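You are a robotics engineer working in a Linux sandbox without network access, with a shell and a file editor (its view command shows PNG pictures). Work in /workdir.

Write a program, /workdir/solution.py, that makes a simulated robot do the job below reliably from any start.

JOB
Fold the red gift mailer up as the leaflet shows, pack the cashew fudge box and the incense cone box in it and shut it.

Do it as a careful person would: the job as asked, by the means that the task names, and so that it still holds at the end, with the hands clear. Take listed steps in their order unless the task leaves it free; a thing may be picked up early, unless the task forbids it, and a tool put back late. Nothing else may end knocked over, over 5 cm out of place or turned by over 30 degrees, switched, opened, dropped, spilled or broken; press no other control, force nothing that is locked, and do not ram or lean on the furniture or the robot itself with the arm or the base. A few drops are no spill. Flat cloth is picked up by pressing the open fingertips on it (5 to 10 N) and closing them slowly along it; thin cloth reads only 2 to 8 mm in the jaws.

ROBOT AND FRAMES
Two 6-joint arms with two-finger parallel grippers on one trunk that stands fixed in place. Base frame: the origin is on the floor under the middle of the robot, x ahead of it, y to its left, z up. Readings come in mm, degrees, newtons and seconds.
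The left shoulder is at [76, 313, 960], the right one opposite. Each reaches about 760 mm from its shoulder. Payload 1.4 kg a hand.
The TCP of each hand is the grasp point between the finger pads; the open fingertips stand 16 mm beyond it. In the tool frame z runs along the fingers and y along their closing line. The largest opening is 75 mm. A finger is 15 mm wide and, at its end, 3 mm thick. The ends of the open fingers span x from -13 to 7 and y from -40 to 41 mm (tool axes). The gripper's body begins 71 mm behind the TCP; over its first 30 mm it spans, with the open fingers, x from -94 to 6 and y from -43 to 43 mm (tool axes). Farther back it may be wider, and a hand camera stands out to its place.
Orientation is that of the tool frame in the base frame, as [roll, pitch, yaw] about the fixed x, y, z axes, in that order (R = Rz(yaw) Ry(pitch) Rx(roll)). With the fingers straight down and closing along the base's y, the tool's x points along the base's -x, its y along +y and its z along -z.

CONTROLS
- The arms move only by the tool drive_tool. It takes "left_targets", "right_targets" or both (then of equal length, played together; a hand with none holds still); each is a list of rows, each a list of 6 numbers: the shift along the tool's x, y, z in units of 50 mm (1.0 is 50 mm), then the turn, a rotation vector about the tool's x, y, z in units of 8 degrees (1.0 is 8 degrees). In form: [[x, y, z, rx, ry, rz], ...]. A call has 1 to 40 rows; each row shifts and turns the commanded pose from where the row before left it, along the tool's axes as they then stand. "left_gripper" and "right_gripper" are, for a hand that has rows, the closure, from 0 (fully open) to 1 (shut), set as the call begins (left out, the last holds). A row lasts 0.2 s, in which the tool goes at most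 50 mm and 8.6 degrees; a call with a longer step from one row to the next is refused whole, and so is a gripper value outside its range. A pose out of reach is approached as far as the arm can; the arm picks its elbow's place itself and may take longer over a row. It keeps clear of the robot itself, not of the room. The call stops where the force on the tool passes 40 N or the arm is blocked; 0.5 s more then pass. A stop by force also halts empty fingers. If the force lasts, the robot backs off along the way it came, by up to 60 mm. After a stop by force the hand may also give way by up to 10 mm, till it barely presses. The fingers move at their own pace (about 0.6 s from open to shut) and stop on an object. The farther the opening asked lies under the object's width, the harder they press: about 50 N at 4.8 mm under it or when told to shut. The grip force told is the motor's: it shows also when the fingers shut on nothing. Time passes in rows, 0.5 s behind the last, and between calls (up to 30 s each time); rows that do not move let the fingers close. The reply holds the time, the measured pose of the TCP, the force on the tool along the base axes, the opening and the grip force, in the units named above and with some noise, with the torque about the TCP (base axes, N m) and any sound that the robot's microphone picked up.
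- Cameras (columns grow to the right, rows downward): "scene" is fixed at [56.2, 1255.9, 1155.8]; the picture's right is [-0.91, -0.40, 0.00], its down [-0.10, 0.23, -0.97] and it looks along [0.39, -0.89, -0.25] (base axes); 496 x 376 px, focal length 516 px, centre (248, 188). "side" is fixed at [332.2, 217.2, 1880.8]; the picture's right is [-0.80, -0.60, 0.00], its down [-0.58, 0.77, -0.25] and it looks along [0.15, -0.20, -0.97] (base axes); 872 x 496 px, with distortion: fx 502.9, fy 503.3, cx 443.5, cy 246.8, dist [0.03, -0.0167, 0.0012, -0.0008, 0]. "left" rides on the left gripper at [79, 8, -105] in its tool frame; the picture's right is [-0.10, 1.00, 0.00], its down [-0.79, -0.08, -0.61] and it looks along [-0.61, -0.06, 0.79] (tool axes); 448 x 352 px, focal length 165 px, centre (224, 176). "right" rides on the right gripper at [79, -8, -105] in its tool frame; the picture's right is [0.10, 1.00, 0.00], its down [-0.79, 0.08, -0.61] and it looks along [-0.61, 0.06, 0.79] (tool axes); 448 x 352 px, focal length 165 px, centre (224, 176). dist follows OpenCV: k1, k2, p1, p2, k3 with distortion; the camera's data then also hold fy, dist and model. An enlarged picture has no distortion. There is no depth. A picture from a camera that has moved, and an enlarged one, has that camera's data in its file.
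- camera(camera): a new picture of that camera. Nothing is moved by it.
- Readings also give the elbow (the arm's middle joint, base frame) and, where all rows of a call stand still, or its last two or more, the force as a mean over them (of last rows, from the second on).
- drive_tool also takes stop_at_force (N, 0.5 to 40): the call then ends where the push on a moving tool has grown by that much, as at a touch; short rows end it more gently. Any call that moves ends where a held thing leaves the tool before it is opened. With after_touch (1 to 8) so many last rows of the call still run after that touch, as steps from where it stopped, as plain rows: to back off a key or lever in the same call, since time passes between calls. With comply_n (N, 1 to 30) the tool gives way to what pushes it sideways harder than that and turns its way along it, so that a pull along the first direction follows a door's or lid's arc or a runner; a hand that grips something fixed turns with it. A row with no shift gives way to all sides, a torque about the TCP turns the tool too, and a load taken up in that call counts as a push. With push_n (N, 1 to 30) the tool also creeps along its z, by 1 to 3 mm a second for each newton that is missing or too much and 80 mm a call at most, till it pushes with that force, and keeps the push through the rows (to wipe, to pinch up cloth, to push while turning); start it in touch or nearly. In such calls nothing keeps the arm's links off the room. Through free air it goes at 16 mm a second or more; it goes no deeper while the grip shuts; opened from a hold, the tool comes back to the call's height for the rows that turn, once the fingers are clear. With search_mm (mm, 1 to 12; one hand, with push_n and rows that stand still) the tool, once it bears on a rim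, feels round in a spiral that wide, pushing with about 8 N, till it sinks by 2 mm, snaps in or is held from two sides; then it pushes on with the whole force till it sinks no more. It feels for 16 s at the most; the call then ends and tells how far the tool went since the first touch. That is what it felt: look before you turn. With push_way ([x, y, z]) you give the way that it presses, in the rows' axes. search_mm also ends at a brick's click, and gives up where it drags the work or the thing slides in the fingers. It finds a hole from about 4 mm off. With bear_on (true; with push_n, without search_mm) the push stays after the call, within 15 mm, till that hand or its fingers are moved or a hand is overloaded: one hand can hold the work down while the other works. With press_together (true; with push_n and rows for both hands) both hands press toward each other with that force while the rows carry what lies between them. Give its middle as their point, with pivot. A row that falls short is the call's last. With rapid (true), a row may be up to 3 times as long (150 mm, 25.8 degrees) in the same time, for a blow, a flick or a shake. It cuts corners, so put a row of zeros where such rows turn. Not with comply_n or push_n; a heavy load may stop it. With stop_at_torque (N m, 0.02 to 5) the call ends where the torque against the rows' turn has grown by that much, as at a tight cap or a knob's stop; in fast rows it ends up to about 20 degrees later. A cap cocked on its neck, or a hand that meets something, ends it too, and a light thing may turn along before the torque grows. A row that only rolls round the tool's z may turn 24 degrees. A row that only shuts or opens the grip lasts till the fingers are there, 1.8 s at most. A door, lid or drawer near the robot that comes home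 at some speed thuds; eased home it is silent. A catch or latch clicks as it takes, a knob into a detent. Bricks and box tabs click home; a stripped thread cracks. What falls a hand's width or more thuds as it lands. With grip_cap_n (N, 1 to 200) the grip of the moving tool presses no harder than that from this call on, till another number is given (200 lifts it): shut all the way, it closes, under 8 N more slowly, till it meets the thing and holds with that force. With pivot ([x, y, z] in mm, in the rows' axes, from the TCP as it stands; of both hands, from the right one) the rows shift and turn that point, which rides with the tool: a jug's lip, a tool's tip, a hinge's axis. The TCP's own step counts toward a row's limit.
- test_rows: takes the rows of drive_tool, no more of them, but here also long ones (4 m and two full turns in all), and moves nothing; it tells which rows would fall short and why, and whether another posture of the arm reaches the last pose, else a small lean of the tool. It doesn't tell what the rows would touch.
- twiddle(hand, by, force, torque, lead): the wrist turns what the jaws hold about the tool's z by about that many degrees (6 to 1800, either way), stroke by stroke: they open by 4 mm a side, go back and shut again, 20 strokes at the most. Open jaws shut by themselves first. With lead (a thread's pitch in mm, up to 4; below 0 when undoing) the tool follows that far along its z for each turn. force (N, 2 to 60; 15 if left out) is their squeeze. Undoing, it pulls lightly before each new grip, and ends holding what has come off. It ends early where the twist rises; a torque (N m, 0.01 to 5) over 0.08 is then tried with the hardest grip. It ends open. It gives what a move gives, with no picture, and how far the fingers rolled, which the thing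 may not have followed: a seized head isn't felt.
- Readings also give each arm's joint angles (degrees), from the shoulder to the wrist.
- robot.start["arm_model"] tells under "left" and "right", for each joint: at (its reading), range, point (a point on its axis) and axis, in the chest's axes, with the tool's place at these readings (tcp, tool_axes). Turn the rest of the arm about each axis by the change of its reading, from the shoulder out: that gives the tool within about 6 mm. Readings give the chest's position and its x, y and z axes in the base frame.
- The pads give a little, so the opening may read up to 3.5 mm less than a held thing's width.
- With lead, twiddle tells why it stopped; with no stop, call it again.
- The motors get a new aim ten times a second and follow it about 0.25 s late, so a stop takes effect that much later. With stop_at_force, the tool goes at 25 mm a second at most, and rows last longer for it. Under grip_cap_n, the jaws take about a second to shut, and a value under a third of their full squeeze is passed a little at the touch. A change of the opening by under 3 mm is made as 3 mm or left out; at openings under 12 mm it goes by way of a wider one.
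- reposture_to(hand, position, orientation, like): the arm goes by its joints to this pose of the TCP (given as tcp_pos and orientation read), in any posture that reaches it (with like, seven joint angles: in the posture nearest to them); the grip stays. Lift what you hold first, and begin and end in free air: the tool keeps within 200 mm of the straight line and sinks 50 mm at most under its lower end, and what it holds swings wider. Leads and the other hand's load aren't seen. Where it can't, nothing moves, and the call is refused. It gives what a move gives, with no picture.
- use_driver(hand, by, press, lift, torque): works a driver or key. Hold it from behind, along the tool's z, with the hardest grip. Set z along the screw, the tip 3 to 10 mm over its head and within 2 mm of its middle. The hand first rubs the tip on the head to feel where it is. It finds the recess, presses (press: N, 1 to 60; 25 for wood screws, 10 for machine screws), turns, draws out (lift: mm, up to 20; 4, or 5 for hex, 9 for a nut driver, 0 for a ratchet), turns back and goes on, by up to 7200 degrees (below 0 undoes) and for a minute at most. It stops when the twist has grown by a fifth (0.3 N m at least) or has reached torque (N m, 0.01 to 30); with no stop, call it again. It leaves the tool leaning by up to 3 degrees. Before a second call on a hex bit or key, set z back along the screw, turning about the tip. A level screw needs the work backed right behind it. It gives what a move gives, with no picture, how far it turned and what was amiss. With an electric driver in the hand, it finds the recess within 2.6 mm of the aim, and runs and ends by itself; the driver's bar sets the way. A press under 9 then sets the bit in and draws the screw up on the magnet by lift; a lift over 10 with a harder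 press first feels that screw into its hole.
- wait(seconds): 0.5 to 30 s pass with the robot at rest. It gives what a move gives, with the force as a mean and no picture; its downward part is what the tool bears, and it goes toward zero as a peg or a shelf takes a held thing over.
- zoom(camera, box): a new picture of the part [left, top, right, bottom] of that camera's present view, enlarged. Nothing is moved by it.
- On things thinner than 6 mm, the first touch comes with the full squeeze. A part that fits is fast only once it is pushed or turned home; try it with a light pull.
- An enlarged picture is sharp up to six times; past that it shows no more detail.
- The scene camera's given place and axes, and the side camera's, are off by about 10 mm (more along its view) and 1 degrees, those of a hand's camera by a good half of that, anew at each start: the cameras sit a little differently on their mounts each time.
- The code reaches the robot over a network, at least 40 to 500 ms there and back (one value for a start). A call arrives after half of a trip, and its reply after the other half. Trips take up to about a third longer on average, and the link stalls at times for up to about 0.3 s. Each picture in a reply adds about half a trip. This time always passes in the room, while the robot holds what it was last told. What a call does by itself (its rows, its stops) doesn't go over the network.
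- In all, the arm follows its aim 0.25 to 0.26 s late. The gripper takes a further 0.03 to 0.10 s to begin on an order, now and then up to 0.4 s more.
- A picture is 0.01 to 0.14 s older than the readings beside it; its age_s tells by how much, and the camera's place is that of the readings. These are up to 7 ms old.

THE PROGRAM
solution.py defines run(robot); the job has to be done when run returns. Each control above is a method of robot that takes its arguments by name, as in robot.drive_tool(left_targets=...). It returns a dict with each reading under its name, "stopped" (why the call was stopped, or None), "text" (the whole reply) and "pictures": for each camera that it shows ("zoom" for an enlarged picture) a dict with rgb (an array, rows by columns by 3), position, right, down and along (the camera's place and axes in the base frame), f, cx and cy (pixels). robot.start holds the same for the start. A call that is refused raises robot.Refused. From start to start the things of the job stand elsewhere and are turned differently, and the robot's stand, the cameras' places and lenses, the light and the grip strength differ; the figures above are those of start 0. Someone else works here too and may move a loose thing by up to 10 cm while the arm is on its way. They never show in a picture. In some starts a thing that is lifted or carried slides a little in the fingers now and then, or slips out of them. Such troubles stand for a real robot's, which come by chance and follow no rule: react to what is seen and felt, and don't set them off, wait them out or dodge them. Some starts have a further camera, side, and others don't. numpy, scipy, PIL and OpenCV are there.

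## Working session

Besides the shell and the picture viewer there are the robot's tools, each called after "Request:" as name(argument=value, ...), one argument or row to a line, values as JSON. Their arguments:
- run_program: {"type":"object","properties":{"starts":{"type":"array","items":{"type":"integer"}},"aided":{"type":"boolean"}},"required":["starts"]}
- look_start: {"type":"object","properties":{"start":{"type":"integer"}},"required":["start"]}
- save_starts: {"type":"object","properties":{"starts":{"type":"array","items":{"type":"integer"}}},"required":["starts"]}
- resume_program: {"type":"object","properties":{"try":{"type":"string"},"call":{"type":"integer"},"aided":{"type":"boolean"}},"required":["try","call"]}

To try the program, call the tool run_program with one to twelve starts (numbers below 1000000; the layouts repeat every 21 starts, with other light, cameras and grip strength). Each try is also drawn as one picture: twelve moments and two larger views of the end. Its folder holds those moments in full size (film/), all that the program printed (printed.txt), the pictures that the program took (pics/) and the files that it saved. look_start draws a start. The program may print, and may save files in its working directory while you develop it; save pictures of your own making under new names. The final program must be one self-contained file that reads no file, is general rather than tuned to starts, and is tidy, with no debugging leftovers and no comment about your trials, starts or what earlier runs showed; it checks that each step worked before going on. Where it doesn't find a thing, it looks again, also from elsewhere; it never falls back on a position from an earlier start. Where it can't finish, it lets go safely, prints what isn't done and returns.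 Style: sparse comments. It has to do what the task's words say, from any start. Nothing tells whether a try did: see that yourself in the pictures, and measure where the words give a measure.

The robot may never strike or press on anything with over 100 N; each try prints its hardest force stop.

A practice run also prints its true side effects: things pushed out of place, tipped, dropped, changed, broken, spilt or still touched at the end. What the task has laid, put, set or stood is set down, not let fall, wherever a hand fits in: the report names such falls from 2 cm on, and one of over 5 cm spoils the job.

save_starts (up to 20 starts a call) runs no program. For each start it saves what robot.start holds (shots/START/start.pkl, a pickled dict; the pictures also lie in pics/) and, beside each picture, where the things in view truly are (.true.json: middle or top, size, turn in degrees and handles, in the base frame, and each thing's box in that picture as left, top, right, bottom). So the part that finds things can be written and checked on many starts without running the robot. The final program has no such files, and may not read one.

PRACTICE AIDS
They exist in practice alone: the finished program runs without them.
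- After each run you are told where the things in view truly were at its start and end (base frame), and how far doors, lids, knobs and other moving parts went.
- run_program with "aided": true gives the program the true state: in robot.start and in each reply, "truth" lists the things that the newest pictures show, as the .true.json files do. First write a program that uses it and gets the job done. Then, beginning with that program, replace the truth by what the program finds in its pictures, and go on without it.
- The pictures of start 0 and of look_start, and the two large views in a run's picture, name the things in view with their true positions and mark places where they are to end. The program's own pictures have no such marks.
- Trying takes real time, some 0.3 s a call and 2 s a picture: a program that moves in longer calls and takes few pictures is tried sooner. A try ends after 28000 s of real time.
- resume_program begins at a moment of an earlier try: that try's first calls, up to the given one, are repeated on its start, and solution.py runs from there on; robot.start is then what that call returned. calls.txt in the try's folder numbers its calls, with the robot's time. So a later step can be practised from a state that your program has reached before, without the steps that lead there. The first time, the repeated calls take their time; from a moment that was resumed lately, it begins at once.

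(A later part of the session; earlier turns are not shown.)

```bash
cd /workdir && sed -n 250,560p src/g_steps.py
```

```text
        self.move(arm, stop(start, -25, 38), *[stop(85, -8, 32), stop(97, -8, 32, across=3)] * 2, stop(82, -25, 38),
                  stop(82, -25, 72, up=25), step=7)
        self.mailer.folds["B"] = max(start, 82)

    def roll_side(self, attempt, side):
        """Stand the outer wall up, roll the inner wall over the ears and squeeze till both tabs click."""
        arm, s = self.hand_of(side), SIDES[side]
        self.tow(self.left, FOR_ROLLING)
        self.clamp(self.body.other(arm))
        folds = self.mailer.folds
        if side == "R" and folds["B"] < 79 + 5 * attempt:
            self.prop_back(arm, "wingR")

        def stop(inside, z, tilt=0, push=0, down=0, v=-8):
            return at((s * (103.2 - inside), v, z), about(1, s * tilt) @ lean(0, 26, -90), (-s * push, 0, -down))

        def jaws(opening, finger=s):
            arm.opening, arm.point = opening, vec(0, finger * opening / 2, 16)

        low, tilt = np.clip(folds["outer" + side], 25, 55) - 11, 12 * (s > 0)
        if folds["top" + side] + folds["inner" + side] < 65:
            jaws(56)
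            self.travel(arm, stop(-145, 110, 25))
            self.move(arm, stop(-146 * cosd(low - 3), 146 * sind(low - 3), 28), stop(-116 * cosd(low), 116 * sind(low), 28),
                      stop(-76, 82, 28, 0.3, -0.3), stop(-44, 100, 24, 0.6), stop(-8, 105, 18, 1, 0.5), step=9)
            self.follow(arm, stop(10, 104, 14, 2.2, 2), stop(24, 98, 8 + tilt / 2, 2.8, 3.5), stop(35, 88, 4 + tilt, 2, 4),
                        stop(41, 76, tilt, 1, 4), stop(42, 65, tilt, 0, 4), most=5, step=5)
        else:
            jaws(70, -s)
            self.travel(arm, stop(-95, 60, 42))
            self.move(arm, stop(-55, 35, 42), stop(-35, 40, 42, 0.5), stop(-4, 54, 40, 3), step=7)
            jaws(46, -s)
            self.move(arm, stop(-3, 52, 35, 3), stop(-3, 50, 16, 2, 2), turn=3)
        for a in (115, 135, 150, 162):
            jaws(11 + 35 * sind(a))
            self.move(arm, stop(8 + 35 * sind(a), 68 + 35 * cosd(a), tilt * sind(a), 0, 4 * sind(a)), rest=1, step=5)
        self.body.heard, arm.point = "", TIP
        for z in (19, 35) * 5:
            stuck, arm.opening = z < 20 and arm.width > 12, 28
            self.move(arm, stop(5, z, down=2 * stuck, v=-2), step=8, rest=1)
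            self.body.grip(arm, 8, 5)
            self.move(arm, stop(3.5, z - 8, down=11, v=-2), step=3, rest=1)
            self.move(arm, stop(3.5, z - 4, v=-2))
            if self.body.heard.count("click") > 1:
                break
        self.body.grip(arm, 36)
        self.move(arm, stop(3.5, 85, v=-8), stop(-25, 115, v=-35))

    def pack(self, attempt, name):
        arm = self.right
        self.unclamp()
        self.park(self.left, -25)
        if attempt and self.is_packed(name):
            return
        place = self.seek(name)
        self.make_room(name, place)
        place, hold = self.pick(name, place)
        try:
            self.body.move(arm, shift(0, 0, 45) @ place @ hold)
            self.approach((arm, self.berth(name, 90) @ hold))
            self.set_down(name, lambda z: self.mailer.place @ self.berth(name, z) @ hold)
        except Failed:
            self.check_hold(name)
            self.travel(arm, inv(self.mailer.place) @ shift(0, 0, 45) @ place @ hold)
            self.set_down(name, lambda z: shift(0, 0, z / 2) @ place @ hold)
            raise
        if not self.is_packed(name):
            raise Failed("the box is not in the mailer")

    def berth(self, name, z):
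        """A box's place in the mailer, z above where it is let go: the first at the back, the second before it."""
        size, u, v, floor, roll = GOODS[name], 8, 22, CARD, 22
        if name != FIRST:
            first = self.laid[FIRST]
            v, roll = np.clip(first[:, 1].min() - 25, -29, -23), -7
            if first[:, 1].min() < -13:
                (u, v, _), floor, roll = np.clip(first.mean(0), (-25, -15, 0), (25, 2, 0)), CARD + GOODS[FIRST][2], 0
        middle = (u + 3 * max(z - 80, 0), np.interp(z, (0, 80, 90), (v, min(v, 10), -42)),
                  floor + z + size[1] / 2 * abs(sind(roll)) + size[2] / 2 * cosd(roll))
        return pose(about(0, roll), middle) @ shift(0, 0, -size[2] / 2)

    def is_packed(self, name):
        arm = self.right
        arm.opening, arm.point = 75, TIP
        for stop in (at((35, -72, 120), lean(-25, 0, -90)), at((50, -45, 150), lean(-30, -8, -70))):
            self.travel(arm, stop)
            place = find_box(take_view(self.body, arm), name, self.mailer, inside=True)
            if place is not None:
                self.laid[name] = carry(inv(self.mailer.place) @ place, CORNERS * GOODS[name])
                return True
        return False

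    def seek(self, name):
        for turn in (0, 35, -30):
            self.park(self.right, turn)
            place = find_box(take_view(self.body, self.right), name, self.mailer)
            if place is None:
                place = spot_box(self.overviews()[::-1] + [take_view(self.body, self.left)], name, self.mailer)
            if place is not None:
                return place
        raise Failed("the box is not to be seen")

    def best_hold(self, name, place, mailer):
        """The cost of the best way to take a box and to pack it, how to face the box and the hand's pose on it."""
        arm, (_, width, height), options = self.right, GOODS[name], []
        card, berths = cKDTree(mailer.dots()), mailer.place @ vec([self.berth(name, z) for z in (0, 80, 90)])

        def cost(poses, gap):
            arm.opening, arm.point = width + gap, TIP
            short = np.maximum(vec(4, 4, 16, 4, 4, 4) - room_in_joints(arm.angles(poses @ shift(-TIP))), 0).max()
            return crowding(arm, poses, card, self.table.z, []).sum() + 6 * short ** 2

        for tilt in (28, 22, 34, 40, 12):
            hold = pose(lean(-tilt, 0, 0), (-4, 0, height - 10.5))
            packing = cost(berths @ hold, 6) + abs(tilt - 27)
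            for half, roll in np.ndindex(2, 3):
                turn, roll = about(2, 180 * half), 9 * roll - 9
                poses = shift([(0, 0, 0), (0, 0, 50)]) @ place @ pose(turn @ about(0, roll))
                taking = cost(poses @ hold, 23) + 25 * abs(roll)
                options.append((packing + 2 * taking, pose(turn @ about(0, roll)), hold))
        return min(options, key=lambda option: option[0])

    def make_room(self, name, place):
        """Bring the mailer to where the right hand reaches it and has room to take the box."""
        spots = [self.table.spot(self.mailer, wish) for wish in FOR_PACKING] + [self.mailer.place]
        costs = [self.best_hold(name, place, Mailer(spot, self.mailer.folds))[0] for spot in spots]
        best = spots[np.argmin(costs + np.r_[[60] * len(FOR_PACKING), 0])]
        self.tow(self.right, (*best[:2, 3], yaw_of(best)), 12)
        self.unclamp()
        self.park(self.left, -25)

    def pick(self, name, place):
        """Take a box across its width; gives its place and the hand's pose on it."""
        arm = self.right
        for _ in range(5):
            before, (_, turn, hold) = place, self.best_hold(name, place, self.mailer)
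            self.travel(arm, inv(self.mailer.place) @ shift(0, 0, 45) @ place @ turn @ hold)
            place = find_box(take_view(self.body, arm), name, self.mailer)
            place = self.seek(name) if place is None else place
            place = min(place, place @ flat_pose(0, 0, 180), key=lambda T: apart(T, before))
            if apart(place, before) < 25 and norm(arm.at() - place[:3, 3]) < 80:
                break
        else:
            raise Failed("the box is not where it was seen")
        place = place @ turn
        for z in (25, 0):
            self.body.move(arm, shift(0, 0, z) @ place @ hold, step=8)
            self.body.settle(arm, 1.5, 3)
        self.body.grip(arm, 0, 8, grip_cap_n=12)
        balls = block(np.linspace(-0.4, 0.4, 5), (-0.27, 0.27), (0.25, 0.75)) * GOODS[name]
        arm.load = np.c_[carry(shift(TIP) @ inv(hold), balls), [12] * len(balls)]
        self.check_hold(name)
        return place, hold

    def check_hold(self, name):
        if not len(self.right.load) or abs(self.right.width - GOODS[name][1]) > 7:
            raise Failed("the box is not in the jaws")

    def set_down(self, name, above):
        arm = self.right
        self.check_hold(name)
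        self.body.move(arm, above(80), above(8), step=8)
        self.body.settle(arm, 1.5, 3)
        self.body.move(arm, (above(0), -3 * EZ), step=3)
        arm.load = arm.load[:0]
        self.body.grip(arm, GOODS[name][1] + 6, 4, grip_cap_n=200)
        self.body.move(arm, above(80), above(90), step=9)

    def fold_wing(self, attempt, side):
        """Break a wing's crease, let the lid spring back, then push the wing right round, harder where it trails."""
        arm, name = self.hand_of(side), "wing" + side
        self.tow(self.body.other(arm), FOR_WINGS[side])
        self.clamp(self.body.other(arm))
        flap, angles = Flap(arm, self.mailer.folds, name, 170), np.r_[-35, -30, np.linspace(0, 167 + 2 * attempt, 14)]
        arm.opening, arm.point = 0, TIP
        way = self.eased(arm, name, angles, [flap.polar(-35, 72, lean_at(name, -35), up=25)] + [
            flap.polar(a, 38, lean_at(name, a), 0.12, 1) for a in angles[1:]])
        self.travel(arm, way[0])
        self.move(arm, way[1][0])
        for stroke, most in ((way[2:8], 8), (way[3:], 5.5)):
            force = 1.5
            for T, across in stroke:
                for _ in range(4):
                    goal = shift(0, LID_GIVE * min(force * across[1], 0), 0) @ T
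                    self.move(arm, (goal, force * across), step=6)
                    lag = (goal - self.where(arm))[:3, 3] @ across
                    force, before = np.clip(force + 0.2 * lag, 2, most), force
                    if lag < 4 or force == before:
                        break
            self.move(arm, (goal, (4 + attempt) * across), rest=1)
            self.move(arm, *[T for T, _ in stroke[:0:-1]])
        self.move(arm, self.where(arm, arm.goal) @ shift(0, 0, -40))

    def fold_tuck(self, attempt):
        arm = self.left
        self.tow(arm, FOR_SHUTTING)
        self.unclamp()

        def hold(angle):
            return panel_poses(self.mailer.folds | {"tuck": angle})["tuck"] @ pose(
                facing((sind(48), -cosd(48), 0), -EY), (-15, 270, 0))

        start = self.mailer.folds["tuck"]
        self.pinch(arm, hold(start), 45, 60)
        self.move(arm, *[(hold(max(a, start)), vec(0, back, -8))
                         for a, back in ((0, 0), (25, 2.5), (50, 1.5), (80 + 5 * attempt, 1.5))], turn=4)
        self.move(arm, (hold(60), vec(0, 0.5, -6)), hold(44))
        self.let_go(arm, 30, 60)

    def on_lid(self, panel, reach, lid, bend, roll, press=0, off=0):
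        T = panel_poses(self.mailer.folds | {"lid": lid, "tuck": bend})[panel]
        return at(carry(T, PANELS[panel][1] + (-15, reach, -2.5 - off)), about(0, -roll) @ lean(20, 0, 180), press * T[:3, 2])

    def tuck_in(self):
        """One finger bends the tuck in, the other pushes the lid; the hand carries both down."""
        arm, on, tuck = self.left, self.on_lid, self.mailer.folds["tuck"]

        def jaws(opening, finger):
            arm.opening, arm.point = opening, vec(6, finger * opening / 2, 16)

        jaws(75, -1)
        self.approach((arm, on("tuck", 44, 0, tuck, 35, off=25)))
        self.follow(arm, on("tuck", 44, 0, tuck, 35), on("tuck", 42, 10, tuck + 6, 35, 2.5),
                    on("tuck", 40, 14, 68, 35, 5), on("tuck", 39, 10, 92, 35, 6), on("tuck", 39, 7, 110, 35, 5.5))
        jaws(49, -1)
        self.move(arm, on("tuck", 39, 7, 113, 35, 5.5), rest=2)
        self.follow(arm, *[(on("tuck", 39, lid, 116, max(42 - lid, -33))[0], vec(0, back, -down)) for lid, back, down in (
            (16, -0.5, 6), (26, -1.5, 6.5), (38, -0.5, 6), (50, 0.5, 5.5), (60, 1, 5), (68, 1, 4.5), (78, 0.5, 4.5))])
        jaws(49, 1)
        reach = norm(self.where(arm)[1:3, 3] - (61.5, 64.6))
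        for opening, lid, roll in ((49, 76, -18), (58, 77, 0), (75, 78, 4)):
            jaws(opening, 1)
            self.move(arm, on("lid", reach, lid, 0, roll, 6.5), turn=4, rest=1)
        return reach

    def shut_lid(self, attempt):
        arm, lid = self.left, self.mailer.folds["lid"]
        if lid < 20:
            self.tow(arm, FOR_SHUTTING, within=35)
        if lid > 70:
            reach, arm.opening, arm.point = 105, 0, TIP
            self.approach((arm, self.on_lid("lid", reach, lid, 0, 0, off=40)))
        else:
            self.unclamp()
            reach = self.tuck_in()
        self.move(arm, *[self.on_lid("lid", reach, 90, 0, 4, press) for press in (7, 14 + 2 * attempt)], step=4, rest=1)
        self.lift_off(arm)
        self.park(arm)

    def steps(self):
        """Title, action, the folds that should result, and the good and the bearable angle of the first."""
        yield "find the blank", self.survey
        yield "lay the blank ready", self.slide_blank
        yield "crease the front wall", self.crease_front, {"F": 19}, (11, 9)
        yield "crease the back wall", self.crease_back, {"B": 25}, (15, 12)
        yield "stand the back wall up", self.raise_back, {"B": 93, "earBL": -37, "earBR": -37}, (89, 80)
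        yield "stand the front wall up", self.raise_front, {"F": 88, "earFL": -20, "earFR": -20}, (84, 76)
        for hand, side in (("right", "R"), ("left", "L")):
            for wall, name in (("back", "earB" + side), ("front", "earF" + side)):
                yield f"fold the {wall} {hand} ear in", partial(self.fold_ear, name=name), {name: 86}, (72, 60)
        for hand, side in (("right", "R"), ("left", "L")):
            yield f"fold the {hand} wall up", partial(self.crease_side, side=side), {"outer" + side: 41}, (28, 20)
            yield (f"lock the {hand} wall", partial(self.roll_side, side=side),
                   {"outer" + side: 90, "top" + side: 80, "inner" + side: 99}, (82, 80))
        for name in GOODS:
            yield "pack the " + name, partial(self.pack, name=name)
        for hand, side in (("left", "L"), ("right", "R")):
            yield f"fold the {hand} wing", partial(self.fold_wing, side=side), {"wing" + side: 92}, (86, 78)
        yield "fold the tuck flap", self.fold_tuck, {"tuck": 39}, (28, 22)
        yield "shut the lid", self.shut_lid, {"lid": 90, "tuck": 89}, (86, 84)

    def carry_out(self, title, action, folds=(), least=()):
        def done(attempt):
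            self.look(*folds)
            return folds and self.mailer.folds[next(iter(folds))] > np.interp(attempt, (0, 2), least)

        for attempt in range(ATTEMPTS):
            try:
                if attempt:
                    self.back_off()
                    if action != self.survey and done(attempt - 1):
                        return True
                action(attempt)
                self.mailer.folds.update(folds)
                if not folds or done(attempt):
                    return True
            except (Failed, self.body.robot.Refused) as trouble:
                print(f"{title}: {trouble}")
        return False


def run(robot):
    job = Job(robot)
    steps = list(job.steps())
    while steps and job.carry_out(*steps[0]):
        steps.pop(0)
    job.back_off()
    if steps:
        print("Not done: " + ", ".join(step[0] for step in steps))
```

```bash
cd /workdir && cat src/d_sight.py; cat dev/mk.py; cat dev/hooks.py
```

```text
# ------------------------------------------------------------------- sight

class Mailer:
    def __init__(self, place, folds=None):
        self.place = place
        self.folds = dict.fromkeys(CREASES, 0.0) | (folds or {})

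    def bent(self, **folds):
        return Mailer(self.place, self.folds | folds)

    def poses(self):
        return panel_poses(self.folds, self.place)

    def dots(self, names=PANELS):
        poses = self.poses()
        return np.concatenate([carry(poses[name], PANEL_DOTS[name]) for name in names])


def rim_points():
    """Points along the panels' edges: panel number, place, direction and whether the brown flutes show there."""
    rows = []
    for i, (name, (_, hinge, axis, outline)) in enumerate(PANELS.items()):
        for a, b in zip(outline, np.roll(outline, -1, 0)):
            n = max(1, int(norm(b - a) / 5))
            for p in a + np.outer(np.arange(n) + 0.5, b - a) / n:
                cut = name[:3] in ("ear", "win", "tuc") and norm(np.cross(p - hinge, axis)) > 1.5 or p[1] < -124
                if abs(p[0]) < 234 or not 18 < abs(p[1]) < 46:
                    rows.append((i, p, unit(b - a), cut))
    return [np.array(column) for column in zip(*rows)]


def panel_map():
    numbers = np.full((641, 641), 255, np.uint8)
    for i, panel in enumerate(PANELS.values()):
        cv2.fillPoly(numbers, [np.int32(8 * (panel[3][:, :2] + 320))], i, shift=3)
    return numbers


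RIM_PANEL, RIM, RIM_WAY, RIM_CUT = rim_points()
PANEL_MAP = panel_map()


def on_panels(poses, panel, points, w=1):
    T = np.array([poses[name] for name in PANELS])[panel]
    return (T[:, :3, :3] @ points[..., None])[..., 0] + w * T[:, :3, 3]


def redness(rgb):
    r, g, b = np.moveaxis(rgb, -1, 0)
    return (r - 1.6 * g + 0.6 * np.minimum(b, g)) / (r + g + b + 30)


def sample(image, xy, outside=0):
    xy = np.float32(np.clip(xy, -9, 9999))
    return cv2.remap(image, xy.reshape(-1, xy.shape[-2], 2), None, cv2.INTER_LINEAR,
                     borderValue=outside).reshape(xy.shape[:-1] + image.shape[2:])


class View:
    def __init__(self, picture):
        self.rgb = np.float32(picture["rgb"])
        self.f = picture["f"]
        self.centre = vec(picture["cx"], picture["cy"]) - 0.5
        self.T = pose(facing(picture["along"], picture["right"]), picture["position"])
        self.hidden = np.zeros(self.rgb.shape[:2], np.uint8)
        self.doubt = 4.0

    def project(self, P, T=None):
        d = carry(inv(self.T if T is None else T), P)
        return d[..., :2] / np.maximum(d[..., 2:], 1e-3) * self.f + self.centre

    def rays(self, xy):
        xy = (vec(xy) - self.centre) / self.f
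        return np.concatenate([xy, np.ones_like(xy[..., :1])], -1) @ self.T[:3, :3].T

    def paint(self, image, corners, convex=False):
        """Fill a polygon or a convex body, cut off just ahead of the camera."""
        d = carry(inv(self.T), corners)
        ahead = d[:, 2] > 8
        if not ahead.all():
            pairs = np.argwhere(np.outer(ahead, ~ahead)) if convex else [(i - 1, i) for i in range(len(d))]
            kept = []
            for i, j in pairs:
                if ahead[i]:
                    kept.append(d[i])
                if ahead[i] != ahead[j]:
                    kept.append(d[i] + (d[j] - d[i]) * (8 - d[i, 2]) / (d[j, 2] - d[i, 2]))
            d = vec(kept)
        if len(d):
            xy = np.int32(8 * (d[:, :2] / d[:, 2:] * self.f + self.centre))
            cv2.fillPoly(image, [cv2.convexHull(xy) if convex else xy], 255, shift=3)

    def hide(self, parts, margin):
        self.hidden[:] = 0
        for part in parts:
            self.paint(self.hidden, part, convex=True)
        self.hidden = cv2.dilate(self.hidden, np.ones((2 * margin + 1,) * 2, np.uint8))

    def sees(self, xy):
        return sample(self.hidden, xy, 255) == 0

    def depth(self, poses, xy):
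        """How far ahead the mailer lies at each pixel."""
        T = inv(np.array([poses[name] for name in PANELS]))
        eye, ray = T[:, :3] @ self.T[:, 3], np.tensordot(self.rays(xy), T[:, :3, :3], (-1, -1))
        depth = -eye[:, 2] / (ray[..., 2] + 1e-12)
        u, v = (np.clip(eye[:, i] + depth * ray[..., i] + 320.5, 0, 640).astype(int) for i in (0, 1))
        return np.where((PANEL_MAP[v, u] == np.arange(len(T))) & (depth > 0), depth, np.inf).min(-1)

    def rim(self, poses):
        """Visible edges: panel number, point, pixel, outward direction and whether no card lies behind."""
        faces = [RIM + (0, 0, z) for z in (CARD / 2, -CARD / 2)]
        P = [on_panels(poses, RIM_PANEL, p) for p in faces]
        x = [self.project(p) for p in P]
        along = unit(self.project(P[0] + on_panels(poses, RIM_PANEL, RIM_WAY, 0)) - x[0])
        n = along[:, ::-1] * (1, -1)
        out = self.project(P[0] + on_panels(poses, RIM_PANEL, np.cross(RIM_WAY, EZ), 0)) - x[0]
        n *= np.sign((out * n).sum(1))[:, None]
        thick = ((x[0] - x[1]) * n).sum(1)
        upper, outer = ((thick > 0) != RIM_CUT)[:, None], np.where(thick[:, None] > 0, *x)
        k = np.flatnonzero(self.sees(outer))
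        behind = (self.depth(poses, outer[k, None] + vec(1.5, 4, 6)[:, None] * n[k, None])
                  - carry(inv(self.T), P[0][k])[:, 2:]).min(1)
        k, behind = k[behind > 12], behind[behind > 12]
        solid = np.isfinite(self.depth(poses, outer[k] - (np.abs(thick[k, None]) + 2.5) * n[k]))
        k = k[solid]
        return RIM_PANEL[k], np.where(upper, *faces)[k], np.where(upper, *x)[k], n[k], np.isinf(behind[solid])

    def match_edges(self, poses, reach):
        """Pair the mailer's edges with the nearest steps in the red; gives also how well each one fits."""
        panel, local, x, n, free = self.rim(poses)
        if not len(panel):
            return panel, local, x, n, np.zeros(0)
        s = np.arange(-reach - 3, reach + 3.01, 0.5)
        line = x[:, None] + s[:, None] * n[:, None]
        rgb, seen = sample(self.rgb, line), self.sees(line)
        red, level = redness(rgb), rgb @ np.float32((1, -1.6, 0.6))
        step = np.abs(level[:, :-2] - level[:, 2:])
        inside, outside = level[:, 2:-10], level[:, 10:-2]
        plain = ~free[:, None] & (np.abs(inside - outside) > 0.1 * (inside + outside) + 3)
        score = step[:, 5:-5] * ((red[:, 2:-10] > 0.17) & ((red[:, 10:-2] < 0.12) | plain) & seen[:, :-12] & seen[:, 12:])
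        k = (np.sqrt(score) * (1 - 0.5 * (s[6:-6] / reach) ** 2)).argmax(1)
        rows = np.arange(len(k))
        weight = step[rows[:, None], k[:, None] + np.arange(2, 9)] ** 2 + 1e-9
        off = s[k + 6] + 0.5 * weight @ np.arange(-3, 4) / weight.sum(1)
        ok = score[rows, k] > 3
        fit = (ok / (1 + (off / (0.7 * reach)) ** 4))[seen[:, 2 * reach:-2 * reach].all(1)]
        return panel[ok], local[ok], (x + off[:, None] * n)[ok], n[ok], fit


def robust_step(miss, x, spread, scale):
    """One Gauss-Newton step with outliers weighed down and x held to zero within spread."""
    e = miss(x)
    J = np.stack([(miss(x + d) - e) / 0.01 for d in 0.01 * np.eye(len(x))], -1)
    step = np.zeros(len(x))
    for wide in (8, 4, 2, 1, 1, 1):
        w = 1 / ((wide * scale) ** 2 + (e + J @ step) ** 2)
        H = J.T @ (J * w[:, None]) + np.diag(spread ** -2.0)
        step = -np.linalg.solve(H, J.T @ (w * e) + x / spread ** 2)
    return x + step, H, e + J @ step


def locate_camera(view, mailer, reaches=(24, 18, 12, 8, 5, 3, 3)):
    """Correct a view's pose by the mailer; tells how well that pins it, or None."""
    poses, guess, x = mailer.poses(), view.T, np.zeros(6)
    for reach in reaches:
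        panel, local, found, n, sought = view.match_edges(poses, reach)
        if len(panel) < 40:
            break
        P = on_panels(poses, panel, local)
        x, H, e = robust_step(lambda d: ((view.project(P, guess @ nudge(d)) - found) * n).sum(1),
                              x, vec(20, 20, 20, 5, 5, 5), reach / 8)
        view.T = guess @ nudge(x)
    else:
        if (np.abs(e) < 1).sum() > max(60, 0.6 * len(sought)):
            return H
    view.T = guess


def table_grid(z, cell):
    x, y = np.meshgrid(np.arange(0, 1000, cell), np.arange(-700, 900, cell))
    return np.stack([x, y, z + 0 * x], -1)


APEX = vec([(6.5, -38.2, 16), (6.5, 38.2, 16)])


def find_fingertips(views, mount):
    """Pixels of the open fingers' ends, which stay dark whatever passes behind them."""
    bright = np.quantile([view.rgb @ (1, 0, -0.8) for view in views], 0.6, axis=0).astype(np.float32)
    view, tips = views[0], []
    for apex in APEX:
        x = view.project(apex, mount)
        ahead = unit(x - view.project(apex + (0, apex[1] / 12, -20), mount))
        a, b = np.meshgrid(np.arange(-28, 28, 0.25), np.arange(-34, 20, 0.25))
        xy = x + a[..., None] * ahead[::-1] * (1, -1) + b[..., None] * ahead
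        patch = sample(bright, xy)
        dark = np.uint8(patch < (np.quantile(patch, 0.04) + np.quantile(patch, 0.55)) / 2)
        labels = cv2.connectedComponents(dark)[1]
        finger = labels == 1 + np.bincount(labels[0], minlength=2)[1:].argmax()
        if not finger.any() or finger[-1].any():
            return None
        end = b[finger].max()
        tips.append(xy[finger & (b > end - 2)].mean(0) + 0.75 * ahead)
    return vec(tips)


def agreement(views, mailer, reach=3):
    """Edges found less those missed, and the share found."""
    poses = mailer.poses()
    fit = np.concatenate([view.match_edges(poses, reach)[-1] for view in views])
    return (fit - 0.45).sum(), fit.sum() / max(len(fit), 60)


def gold_line(view, mailer):
    """How clearly the frame printed on the lid shows where it should."""
    corners = vec([[(-84 - d, 170, -1.5), (-84 - d, 236.5 + d, -1.5), (84 + d, 236.5 + d, -1.5), (84 + d, 170, -1.5)]
                   for d in (-5.5, -1.7, 0, 1.7, 5.5)])
    xy = view.project(carry(mailer.poses()["lid"], np.linspace(corners[:, :-1], corners[:, 1:], 25, axis=1)))
    red = redness(sample(view.rgb, xy))
    return (np.clip(red[::4].min(0) - red[1:4].min(0), 0, 0.15) * view.sees(xy).all(0) * (1, 2, 1)).mean() / 0.2


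def snap_to_edges(views, guess, doubts, reaches):
    """The nearby mailer that best fits the edges, with the views shifted within their doubt."""
    names = list(doubts)
    spread = np.r_[30, 30, 15, list(doubts.values()), np.repeat([view.doubt for view in views], 3)] / 3

    def state(x):
        folds = guess.folds | {name: guess.folds[name] + d for name, d in zip(names, x[3:])}
        shifted = [copy.copy(view) for view in views]
        for view, slip in zip(shifted, x[3 + len(names):].reshape(-1, 3)):
            view.T = shift(slip) @ view.T
        return shifted, Mailer(guess.place @ flat_pose(*x[:3]), folds)

    def miss(x):
        shifted, mailer = state(x)
        poses = mailer.poses()
        return np.concatenate([((view.project(on_panels(poses, panel, local)) - found) * n).sum(1)
                               for view, (panel, local, found, n, _) in zip(shifted, matches)])

    x = np.zeros(len(spread))
    for reach in reaches:
        shifted, mailer = state(x)
        matches = [view.match_edges(mailer.poses(), reach) for view in shifted]
        x = robust_step(miss, x, spread, reach / 5)[0]
    return state(x)


def rough_place(views, mailer, spread, count):
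    """The place within spread (x, y, turn) at which most of the mailer looks red."""
    rng, z = np.random.default_rng(0), mailer.place[2, 3]
    dots = rng.permutation(Mailer(np.eye(4), mailer.folds).dots())
    reds = [np.float32(np.where(redness(view.rgb) > 0.15, 1, -2) * (view.hidden == 0)) for view in views]
    x = vec(*mailer.place[:2, 3], yaw_of(mailer.place)) + rng.uniform(-1, 1, (count, 3)) * spread
    for used, step in ((50, 20), (120, 12), (240, 7), (240, 4), (240, 2), (240, 0)):
        P = dots[:used] @ about(2, -x[:, 2]) + (x * (1, 1, 0) + z * EZ)[:, None]
        best = x[np.argsort(-sum(sample(red, view.project(P)).sum(1) for view, red in zip(views, reds)))[:10 + 4 * step]]
        x = np.r_[best, (best + step * rng.normal(size=(20, *best.shape)) * (1, 1, 0.6)).reshape(-1, 3)]
    return flat_pose(*x[0], z)


def fit_mailer(views, guess, unsure):
    """The mailer's place and folds that best explain the views, and the share of its edges found."""
    fixed = {name + side: angle for side in SIDES for name, angle in LOCKED.items()
             if guess.folds["outer" + side] > 80 and "outer" + side not in unsure}
    if len(fixed) == 2 * len(LOCKED):
        fixed |= dict.fromkeys(WALLS, 90)
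    guess = guess.bent(**fixed)
    doubts = {name: 10 if name == "B" and not fixed else 4 for name in CREASES
              if abs(guess.folds[name]) > 3 and name not in fixed}
    doubts = {"lid": 1} | doubts | dict.fromkeys(unsure, 15)

    def settle(start):
        shifted, mailer = snap_to_edges(views, start, doubts, (20, 14, 9, 6, 4))
        for name in unsure:
            angles = np.r_[min(mailer.folds[name], 110), np.linspace(-70 * name.startswith("ear"), 110, 31)]
            options = [mailer.bent(**{name: a}) for a in (np.linspace(0, 91, 50) if name == "lid" else angles)]
            mailer = max(options, key=lambda option: (
                agreement(shifted, option, 5)[0] - min(abs(option.folds[name] - guess.folds[name]) / 4, 6)
                + sum(120 * gold_line(view, option) for view in shifted if name == "lid")))
        shifted, mailer = snap_to_edges(views, mailer, doubts | {"lid": 0.1 if "lid" in unsure else doubts["lid"]}, (9, 5, 3))
        return *agreement(shifted, mailer), mailer

    fits = [settle(guess)]
    if fits[0][1] < 0.7:
        fits.append(settle(Mailer(rough_place(views, guess, (130, 130, 45), 2000), guess.folds)))
    _, share, mailer = max(fits, key=lambda fit: fit[0])
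    return mailer, share
# mk.py 'CODE or file' [RUN STEP] : build a dev solution.py (optionally resuming a checkpoint; RUN like 080_start3)
import sys,glob,base64,re,json,os
os.chdir('/workdir')
s=''.join(open(f).read() for f in sorted(glob.glob('src/*.py')))+'\n'+open('dev/aid.py').read()+open('dev/hooks.py').read()
if len(sys.argv)>2:
    f=sorted(glob.glob(f'runs/{sys.argv[2]}/ck_{sys.argv[3]}_*.bin'))[-1]; n=int(f[:-4].split('_')[-1]); d=os.path.dirname(f)
    s+=f"N0={n}\nSTATE='{base64.b64encode(open(f,'rb').read()).decode()}'\n"; print('resume',d[5:],n)
else: s+="N0=0\nSTATE=None\n"
open('solution.py','w').write(s+(open(sys.argv[1]).read() if os.path.exists(sys.argv[1]) else sys.argv[1]+'\n'))
# dev hooks: TRUTH (use truth in look), STOP (last step index+1), SNAP (extra scene zooms after each drive in these steps)
TRUTH=False; STOP=99; SNAP=(); TRIES=4
def sh(a,tag=''):
    M=J.mailer.place
    log(r.n,tag,a.name[0],J.where(a,a.goal)[:3,3].round(),J.where(a)[:3,3].round(),'F',M[:3,:3].T@a.push(),'w',a.width)
def mline(m): return f"{m.place[:2,3]} {yaw_of(m.place):.1f} "+' '.join(f'{k}={v:.0f}' for k,v in m.folds.items() if abs(v)>=1.5)
def jpg(v): return cv2.imencode('.jpg',np.uint8(v.rgb),[cv2.IMWRITE_JPEG_QUALITY,97,cv2.IMWRITE_JPEG_SAMPLING_FACTOR,cv2.IMWRITE_JPEG_SAMPLING_FACTOR_444])[1]
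_fit=fit_mailer; _look=Bench.look; _read=Bench.read; _find=find_box; _drive=Body.drive
def true_state(m):
    if 'red gift mailer' not in r.seen: return None
    return Mailer(shift(*J.off,J.table.z-740)@r.mailer(),m.folds|{k:r.truth[k]['now'] for k in CREASES if k in r.seen})
def fit_mailer(views,mailer,*a,**k):
    t=J.step and true_state(mailer) or None; t0=time.process_time()
    dump(dict(views=[(jpg(v),v.f,v.centre,v.T,v.hidden) for v in views],guess=mailer,args=a,true=t,seen=r.seen,step=J.step,force=[norm(x.force) for x in(L,R)],q=[L.q,R.q],width=[L.width,R.width],tilt=r.truth.get('red gift mailer')),f'fit_{r.n:04d}.bin')
    m,q=_fit(views,mailer,*a,**k)
    bad=[f'{k}:{m.folds[k]:.0f}/{t.folds[k]:.0f}' for k in CREASES if k in r.seen and abs(t.folds[k]-m.folds[k])>(4 if k in 'FB' else 8)] if t else []
    if t and apart(m.place,t.place)>8: bad.append('off%.0f'%apart(m.place,t.place))
    if t and r.truth['red gift mailer']['tilt']>1: bad.append('tilt%d'%r.truth['red gift mailer']['tilt'])
    log(r.n,' look %.0f,%.0f,%.0f'%(*m.place[:2,3],yaw_of(m.place)),'d%.0f q%.0f'%(apart(mailer.place,m.place),100*q),*[f'{k}={(t or m).folds[k]:.0f}' for k in CREASES if k in a[0] or a[0] and k in 'FB' and 5<J.step<14],*['VIS']*bool(bad),*bad)
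    return m,q
def look(s,*a):
    r.seen=set(); return _look(s,*a)
Bench.look=look
def read(s,flap):
    out=_read(s,flap); F=flap.axes.T@s.mailer.place[:3,:3].T@flap.arm.push(); log(r.n,'  read %.0f/%.1f'%out,(F@about(0,out[0]))[1:]); return out
Bench.read=read
def find_box(v,name,m,**k):
    t=r.truth.get(name); dump(dict(views=[(jpg(v),v.f,v.centre,v.T,v.hidden)],name=name,true=t,mailer=m),f'box_{r.n:04d}_{name[0]}.bin'); out=_find(v,name,m,**k)
    if out is None or not t: log(r.n,' box',name[0],None); return out
    Tt=flat_pose(*(t['centre'][:2]+vec(J.off)),t['yaw'],740); D=inv(Tt)@out; U=inv(m.place)@Tt
    log(r.n,' box',name[0],'err %.0f,%.0f,%.0f'%(*D[:2,3],(yaw_of(D)+90)%180-90),*(['in %.0f,%.0f,%.0f z%d t%d'%(*U[:2,3],(yaw_of(U)+90)%180-90,t['centre'][2]-740,t['tilt'])] if norm(U[:2,3])<120 else [])); return out
def drive(s,A,*a,**k):
    _drive(s,A,*a,**k)
    if 1:
        if J.mailer is not None and J.step:
            print(r.n,J.step,sys._getframe(2).f_back.f_code.co_name,A.name[0],J.where(A,A.goal)[:3,3].round(),J.where(A)[:3,3].round(),(J.mailer.place[:3,:3].T@A.force).round(1),(J.mailer.place[:3,:3].T@A.push()).round(),A.width,s.reply[A.name+'_gripper_force'],file=_TRACE,flush=True)
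            if J.step in SNAP: r.zoom(camera=A.name,box=[74,100,374,336]); print('    ',r.line(),file=_TRACE,flush=True)
Body.drive=drive
import sys,builtins
def print(*a,**k):
    if 'file' not in k: log(r.n,'  FAILED',*a)
    builtins.print(*a,**k)
_bo=Bench.back_off
def back_off(s): log(r.n,'  BACKOFF'); _bo(s)
Bench.back_off=back_off
_TRACE=open('trace.txt','w')
def begin(robot):
    global r,J,b,L,R
    r=Spy(robot,N0); J=undump(base64.b64decode(STATE),r) if STATE else Job(r); b=J.body; L,R=b.left,b.right
    if STATE: b.read(robot.start); J.laid=J.laid if isinstance(J.laid,dict) else {FIRST:J.laid}
    else: J.step=0; J.off=(0,0)
def run(robot):
    begin(robot); steps=list(J.steps()); globals()['ATTEMPTS']=TRIES
    while J.step<min(STOP,len(steps)):
        title,step,*details=steps[J.step]; log('==',J.step,title,'call',r.n,f'{time.time()-r.t0:.0f}s','clock',b.reply.get('clock'))
        if not J.carry_out(title,step,*details): log('GAVE UP',J.step); break
        if not J.step:
            if 'red gift mailer' in r.truth: J.off=J.mailer.place[:2,3]-r.mailer()[:2,3]
            log(mline(J.mailer),'z',J.table.z,'off',J.off,'edge',J.table.edge,[c.name for c in J.cameras])
        J.step+=1; dump(J,f'ck_{J.step}_{r.n}.bin')
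    if STOP>50: J.back_off()
    log('END',J.step,r.n,f'{time.time()-r.t0:.0f}s')
```

```bash
cd /workdir && cat dev/sum.py dev/tr.sh; cat dev/lib.py | head -80; ls tries 2>/dev/null | tail -15; ls
```

```text
# sum.py RUNGLOB [from to] : compact logs
import sys,glob,re
a,b=(list(map(int,sys.argv[2:]))+[0,0])[:2]
for d in sorted(glob.glob('/workdir/runs/'+sys.argv[1]+'*')):
    out=[d[14:]+':']; k=-1
    for l in open(d+'/log.txt'):
        w=l.split()
        if w[0]=='==': k=int(w[1]); out.append(('\n' if a<=k<b else '')+f'#{k}'); continue
        if a<=k<b: out.append('| '+' '.join(w).replace('[ ','[').replace('. ',' ')[:150])
        elif 'look' in w[:2] and (len(w)>5 or int(w[4][1:])<62 or k>1 and int(w[3][1:])>30): out.append(' '.join((w[3:5] if int(w[4][1:])<62 or int(w[3][1:])>30 else [])+w[5:]).replace('ear',''))
        elif re.search('FAILED|GAVE|END|!!|BACKOFF',l): out.append('<'+' '.join(w)[:110]+'>')
    print(*out)
#!/bin/bash
# tr.sh RUN from to
awk -v a=$2 -v b=$3 '($1>=a&&$1<=b){p=1;print;next} /^ /{if(p)print;next} {p=0}' /workdir/runs/$1/trace.txt | tr -s ' ' | sed 's/\. / /g; s/\.\]/]/g; s/\[ /[/g; s/ \]/]/g; s/-0\([] ]\)/0\1/g' | cut -c1-170
import glob,os
for _f in sorted(glob.glob('/workdir/src/*.py'))+['/workdir/dev/geo.py']: exec(compile(open(_f).read(),_f,'exec'))
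exec(open('/workdir/dev/aid.py').read().replace("open('log.txt','w')","None"))
L,R=arms()
def load(p):
    return undump(open(sorted(glob.glob('/workdir/runs/'+p))[-1],'rb').read())
def unview(t):
    v=View.__new__(View); j,v.f,v.centre,v.T,v.hidden=t; v.rgb=np.float32(cv2.imdecode(j,1)); return v
def overlay(v,ms,size=330,crop=True,gain=1):
    im=np.uint8(np.clip(v.rgb[...,::-1]*gain,0,255)); xy=v.project(ms[0].dots()); H,W=im.shape[:2]
    xy=np.clip(xy,0,(W,H)); c=(xy.min(0)+xy.max(0))/2; h=max(np.ptp(xy,axis=0).max()/2+12,40); k=size/2/h
    A=np.array([[k,0,size/2-k*c[0]],[0,k,size/2-k*c[1]]]); im=cv2.warpAffine(im,A,(size,size),flags=cv2.INTER_CUBIC)
    hid=cv2.warpAffine(v.hidden,A,(size,size)); cv2.drawContours(im,cv2.findContours(hid,cv2.RETR_LIST,1)[0],-1,(255,128,0),1)
    for m,col in zip(ms[1:],((0,255,0),(0,255,255))):
        for n,T in m.poses().items():
            if n:
                P=carry(T,PANELS[n][3])
                if (carry(inv(v.T),P)[:,2]>5).all(): cv2.polylines(im,[np.int32(8*(v.project(P)*k+A[:,2]))],True,col,1,cv2.LINE_AA,3)
    return im
dev
old
pics
runs
shots
solution.py
src
start0
```

```bash
cd /workdir && python3 dev/sum.py 086_start325 10 12 | tail -n +2 | cut -c1-3000; ls runs/086_start325 | head -50; ls runs/086_start325/film; ls runs/086_start325/pics | wc -l
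```

```text
#10 | 302 look 380,249,-94 d1 q87 | 309 look 377,251,-94 d4 q86 | 318 look 378,251,-94 d2 q81 F=90 B=79 outerR=42 VIS off9 
#11 | 325 look 403,202,-91 d5 q89 | 383 look 403,202,-91 d1 q83 F=90 B=83 outerR=51 topR=39 innerR=71 VIS topR:28/39 | 383 BACKOFF | 396 look 406,203,-91 d3 q89 F=89 B=85 outerR=52 topR=28 innerR=71 VIS innerR:53/71 | 401 look 404,201,-91 d2 q86 VIS innerR:54/71 | 457 look 404,202,-91 d1 q84 F=89 B=83 outerR=51 topR=39 innerR=71 VIS topR:28/39 | 457 BACKOFF | 470 look 406,202,-91 d2 q88 F=89 B=85 outerR=53 topR=28 innerR=71 VIS innerR:54/71 | 475 look 405,201,-91 d2 q86 VIS innerR:53/71 | !! 487 ['stopped in row 2 (right hand): the held thing left the tool; the commanded pose is now the measured one'] | 535 look 404,202,-91 d1 q83 F=89 B=87 outerR=51 topR=39 innerR=74 VIS earBR:72/85 topR:27/39 | 535 BACKOFF | 550 look 405,202,-91 d1 q88 F=89 B=90 outerR=53 topR=27 innerR=74 VIS innerR:57/74 | 555 look 404,201,-91 d2 q87 VIS innerR:56/74 | 613 look 403,201,-91 d1 q82 F=90 B=89 outerR=52 topR=39 innerR=74 VIS earBR:74/86 wingR:0/9 topR:30/39 | GAVE UP 11 | 613 BACKOFF | END 11 622 2392s
box_0052_c.bin
box_0052_i.bin
calls.txt
ck_10_293.bin
ck_11_318.bin
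ck_1_52.bin
ck_2_102.bin
ck_3_126.bin
ck_4_145.bin
ck_5_171.bin
ck_6_201.bin
ck_7_232.bin
ck_8_248.bin
ck_9_277.bin
film
film.png
fit_0046.bin
fit_0048.bin
fit_0057.bin
fit_0064.bin
fit_0069.bin
fit_0078.bin
fit_0083.bin
fit_0090.bin
fit_0095.bin
fit_0102.bin
fit_0108.bin
fit_0126.bin
fit_0132.bin
fit_0145.bin
fit_0151.bin
fit_0171.bin
fit_0178.bin
fit_0201.bin
fit_0207.bin
fit_0214.bin
fit_0232.bin
fit_0248.bin
fit_0257.bin
fit_0277.bin
fit_0293.bin
fit_0302.bin
fit_0309.bin
fit_0318.bin
fit_0325.bin
fit_0383.bin
fit_0396.bin
fit_0401.bin
fit_0457.bin
fit_0470.bin
00_0s.png
01_55s.png
02_89s.png
03_139s.png
04_207s.png
05_264s.png
06_370s.png
07_461s.png
08_644s.png
09_887s.png
10_987s.png
11_1113s.png
360
```

```bash
cd /workdir && for s in 316 317 319 320 321 323 324 331 333; do python3 dev/sum.py 086_start$s | sed 's/.*#10 //' | sed "s/\['heard: //g; s/'\]//g; s/outer/o/g; s/inner/i/g; s/top/t/g" | cut -c1-900; done
```

```text
F=90 B=81 oR=42 VIS off12 #11 <!! 305 click, click> F=89 B=88 oR=90 tR=81 iR=98 VIS BR:77/90 #12 F=91 B=88 oL=40 #13 <!! 347 click, click> F=91 B=91 oL=90 tL=81 iL=99 VIS FL:81/90 tL:90/81 #14 <!! 380 ["right hand out of reach, approached as far as the arm can: row 1 (row 1: the arm can't take that pose> #15 <423 FAILED pack the incense cone box: the box is not in the mailer> <423 BACKOFF> <448 FAILED pack the incense cone box: the box is not to be seen> <448 BACKOFF> #16 wingL=97 #17 wingR=98 VIS off9 #18 tuck=40 VIS wingR:89/97 #19 VIS wingR:89/97 <!! 584 ['stped in row 3 (left hand): the held thing left the tool; the commanded pose is now the measured on> lid=91 tuck=88 <595 BACKOFF> <END 20 595 2182s>
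F=90 B=82 oR=41 #11 <!! 314 click, click> F=90 B=88 oR=90 tR=80 iR=99 VIS FR:81/90 BR:79/90 #12 F=91 B=88 oL=38 #13 <!! 364 click, click> F=91 B=91 oL=90 tL=80 iL=99 VIS FL:80/90 BL:81/90 tL:90/80 #14 <!! 399 ["right hand out of reach, approached as far as the arm can: row 1 (row 1: the arm can't take that pose> #15 #16 wingL=94 #17 wingR=95 #18 tuck=37 #19 <!! 581 ['stped in row 1 (left hand): the held thing left the tool; the commanded pose is now the measured on> lid=91 tuck=89 <592 BACKOFF> <END 20 592 1965s>
F=90 B=87 oR=41 #11 <326 FAILED lock the right wall: FORCED roll> <326 BACKOFF> <!! 328 ['right hand out of reach, approached as far as the arm can: row 3 (row 3: the arm would meet the other> F=90 B=86 oR=44 tR=0 iR=32 VIS iR:2/32 VIS iR:2/32 <!! 358 click, click> F=90 B=88 oR=90 tR=81 iR=98 VIS tR:90/81 #12 F=91 B=88 oL=40 #13 <!! 404 click, click> F=91 B=91 oL=90 tL=82 iL=98 VIS tL:94/82 #14 #15 #16 wingL=94 #17 wingR=97 #18 tuck=38 #19 <!! 618 ['stped in row 3 (left hand): the held thing left the tool; the commanded pose is now the measured on> lid=91 tuck=89 <630 BACKOFF> <END 20 630 2119s>
F=90 B=80 oR=42 #11 <!! 357 click, click> F=90 B=88 oR=90 tR=79 iR=100 VIS FR:81/90 BR:80/90 #12 F=91 B=88 oL=39 #13 <!! 402 click, click> F=91 B=89 oL=90 tL=81 iL=98 VIS FL:79/90 BL:76/90 #14 #15 #16 wingL=94 #17 wingR=97 #18 tuck=38 #19 <!! 618 ['stped in row 3 (left hand): the held thing left the tool; the commanded pose is now the measured on> lid=91 tuck=89 <630 BACKOFF> <END 20 630 2054s>
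F=90 B=83 oR=40 #11 <342 FAILED lock the right wall: FORCED roll> <342 BACKOFF> F=90 B=84 oR=44 tR=0 iR=31 VIS iR:4/31 VIS iR:4/31 <!! 373 click, click> F=90 B=88 oR=90 tR=81 iR=98 VIS FR:80/90 #12 F=91 B=88 oL=40 #13 <!! 419 click, click> F=91 B=91 oL=90 tL=80 iL=99 VIS FL:80/90 BL:81/90 tL:98/80 iL:89/99 #14 <!! 443 thud> <444 FAILED pack the cashew fudge box: the box is not in the jaws> <444 BACKOFF> #15 #16 wingL=32 <578 BACKOFF> wingL=32 wingL=82 #17 wingR=96 #18 tuck=37 #19 lid=91 tuck=89 VIS tuck:72/89 wingL:81/89 <731 BACKOFF> <END 20 731 2297s>
F=90 B=83 oR=40 #11 <!! 300 click, click> F=90 B=88 oR=90 tR=81 iR=98 VIS FR:81/90 tR:89/81 #12 F=91 B=88 oL=39 #13 <!! 342 click, click> F=91 B=91 oL=90 tL=81 iL=99 VIS FL:81/90 BL:79/90 tL:99/81 iL:88/99 #14 #15 #16 wingL=93 #17 wingR=97 #18 tuck=38 #19 <!! 542 ['stped in row 3 (left hand): the held thing left the tool; the commanded pose is now the measured on> lid=91 tuck=89 <553 BACKOFF> <END 20 553 1878s>
F=90 B=86 oR=41 #11 <!! 344 click, click> F=89 B=88 oR=90 tR=80 iR=99 VIS FR:81/90 #12 F=90 B=88 oL=39 #13 <388 FAILED lock the left wall: FORCED roll> <388 BACKOFF> F=90 B=89 oL=51 tL=57 iL=33 VIS tL:68/57 iL:18/33 VIS iL:20/33 <!! 419 click, click> F=89 B=90 oL=90 tL=81 iL=98 VIS FL:80/90 iL:110/98 #14 #15 <!! 495 ["right hand out of reach, approached as far as the arm can: row 1 (row 1: the arm can't take that pose> #16 wingL=96 #17 wingR=97 #18 tuck=39 #19 <!! 635 ['stped in row 3 (left hand): the held thing left the tool; the commanded pose is now the measured on> lid=91 tuck=89 <647 BACKOFF> <END 20 647 2330s>
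F=90 B=82 oR=42 #11 <327 FAILED lock the right wall: FORCED roll> <327 BACKOFF> F=87 B=84 oR=42 tR=0 iR=32 VIS iR:18/32 VIS iR:23/32 <!! 358 click, click> F=89 B=88 oR=90 tR=80 iR=99 VIS FR:81/90 BR:80/90 tR:72/80 iR:114/99 #12 F=91 B=88 oL=40 #13 <!! 408 click, click> F=91 B=90 oL=90 tL=80 iL=99 VIS FL:81/90 #14 #15 #16 wingL=93 #17 wingR=98 #18 tuck=39 #19 <!! 618 ['stped in row 3 (left hand): the held thing left the tool; the commanded pose is now the measured on> lid=91 tuck=89 VIS tuck:75/89 <630 BACKOFF> <END 20 630 2266s>
F=90 B=83 oR=41 #11 <!! 410 click, click> F=90 B=88 oR=90 tR=80 iR=99 VIS FR:81/90 BR:81/90 #12 F=91 B=88 oL=40 #13 <!! 456 click, click> F=91 B=90 oL=90 tL=81 iL=98 VIS FL:81/90 BL:80/90 tL:90/81 #14 #15 #16 wingL=95 #17 wingR=93 #18 tuck=38 #19 <!! 675 ['stped in row 3 (left hand): the held thing left the tool; the commanded pose is now the measured on> lid=91 tuck=89 <687 BACKOFF> <END 20 687 2212s>
```

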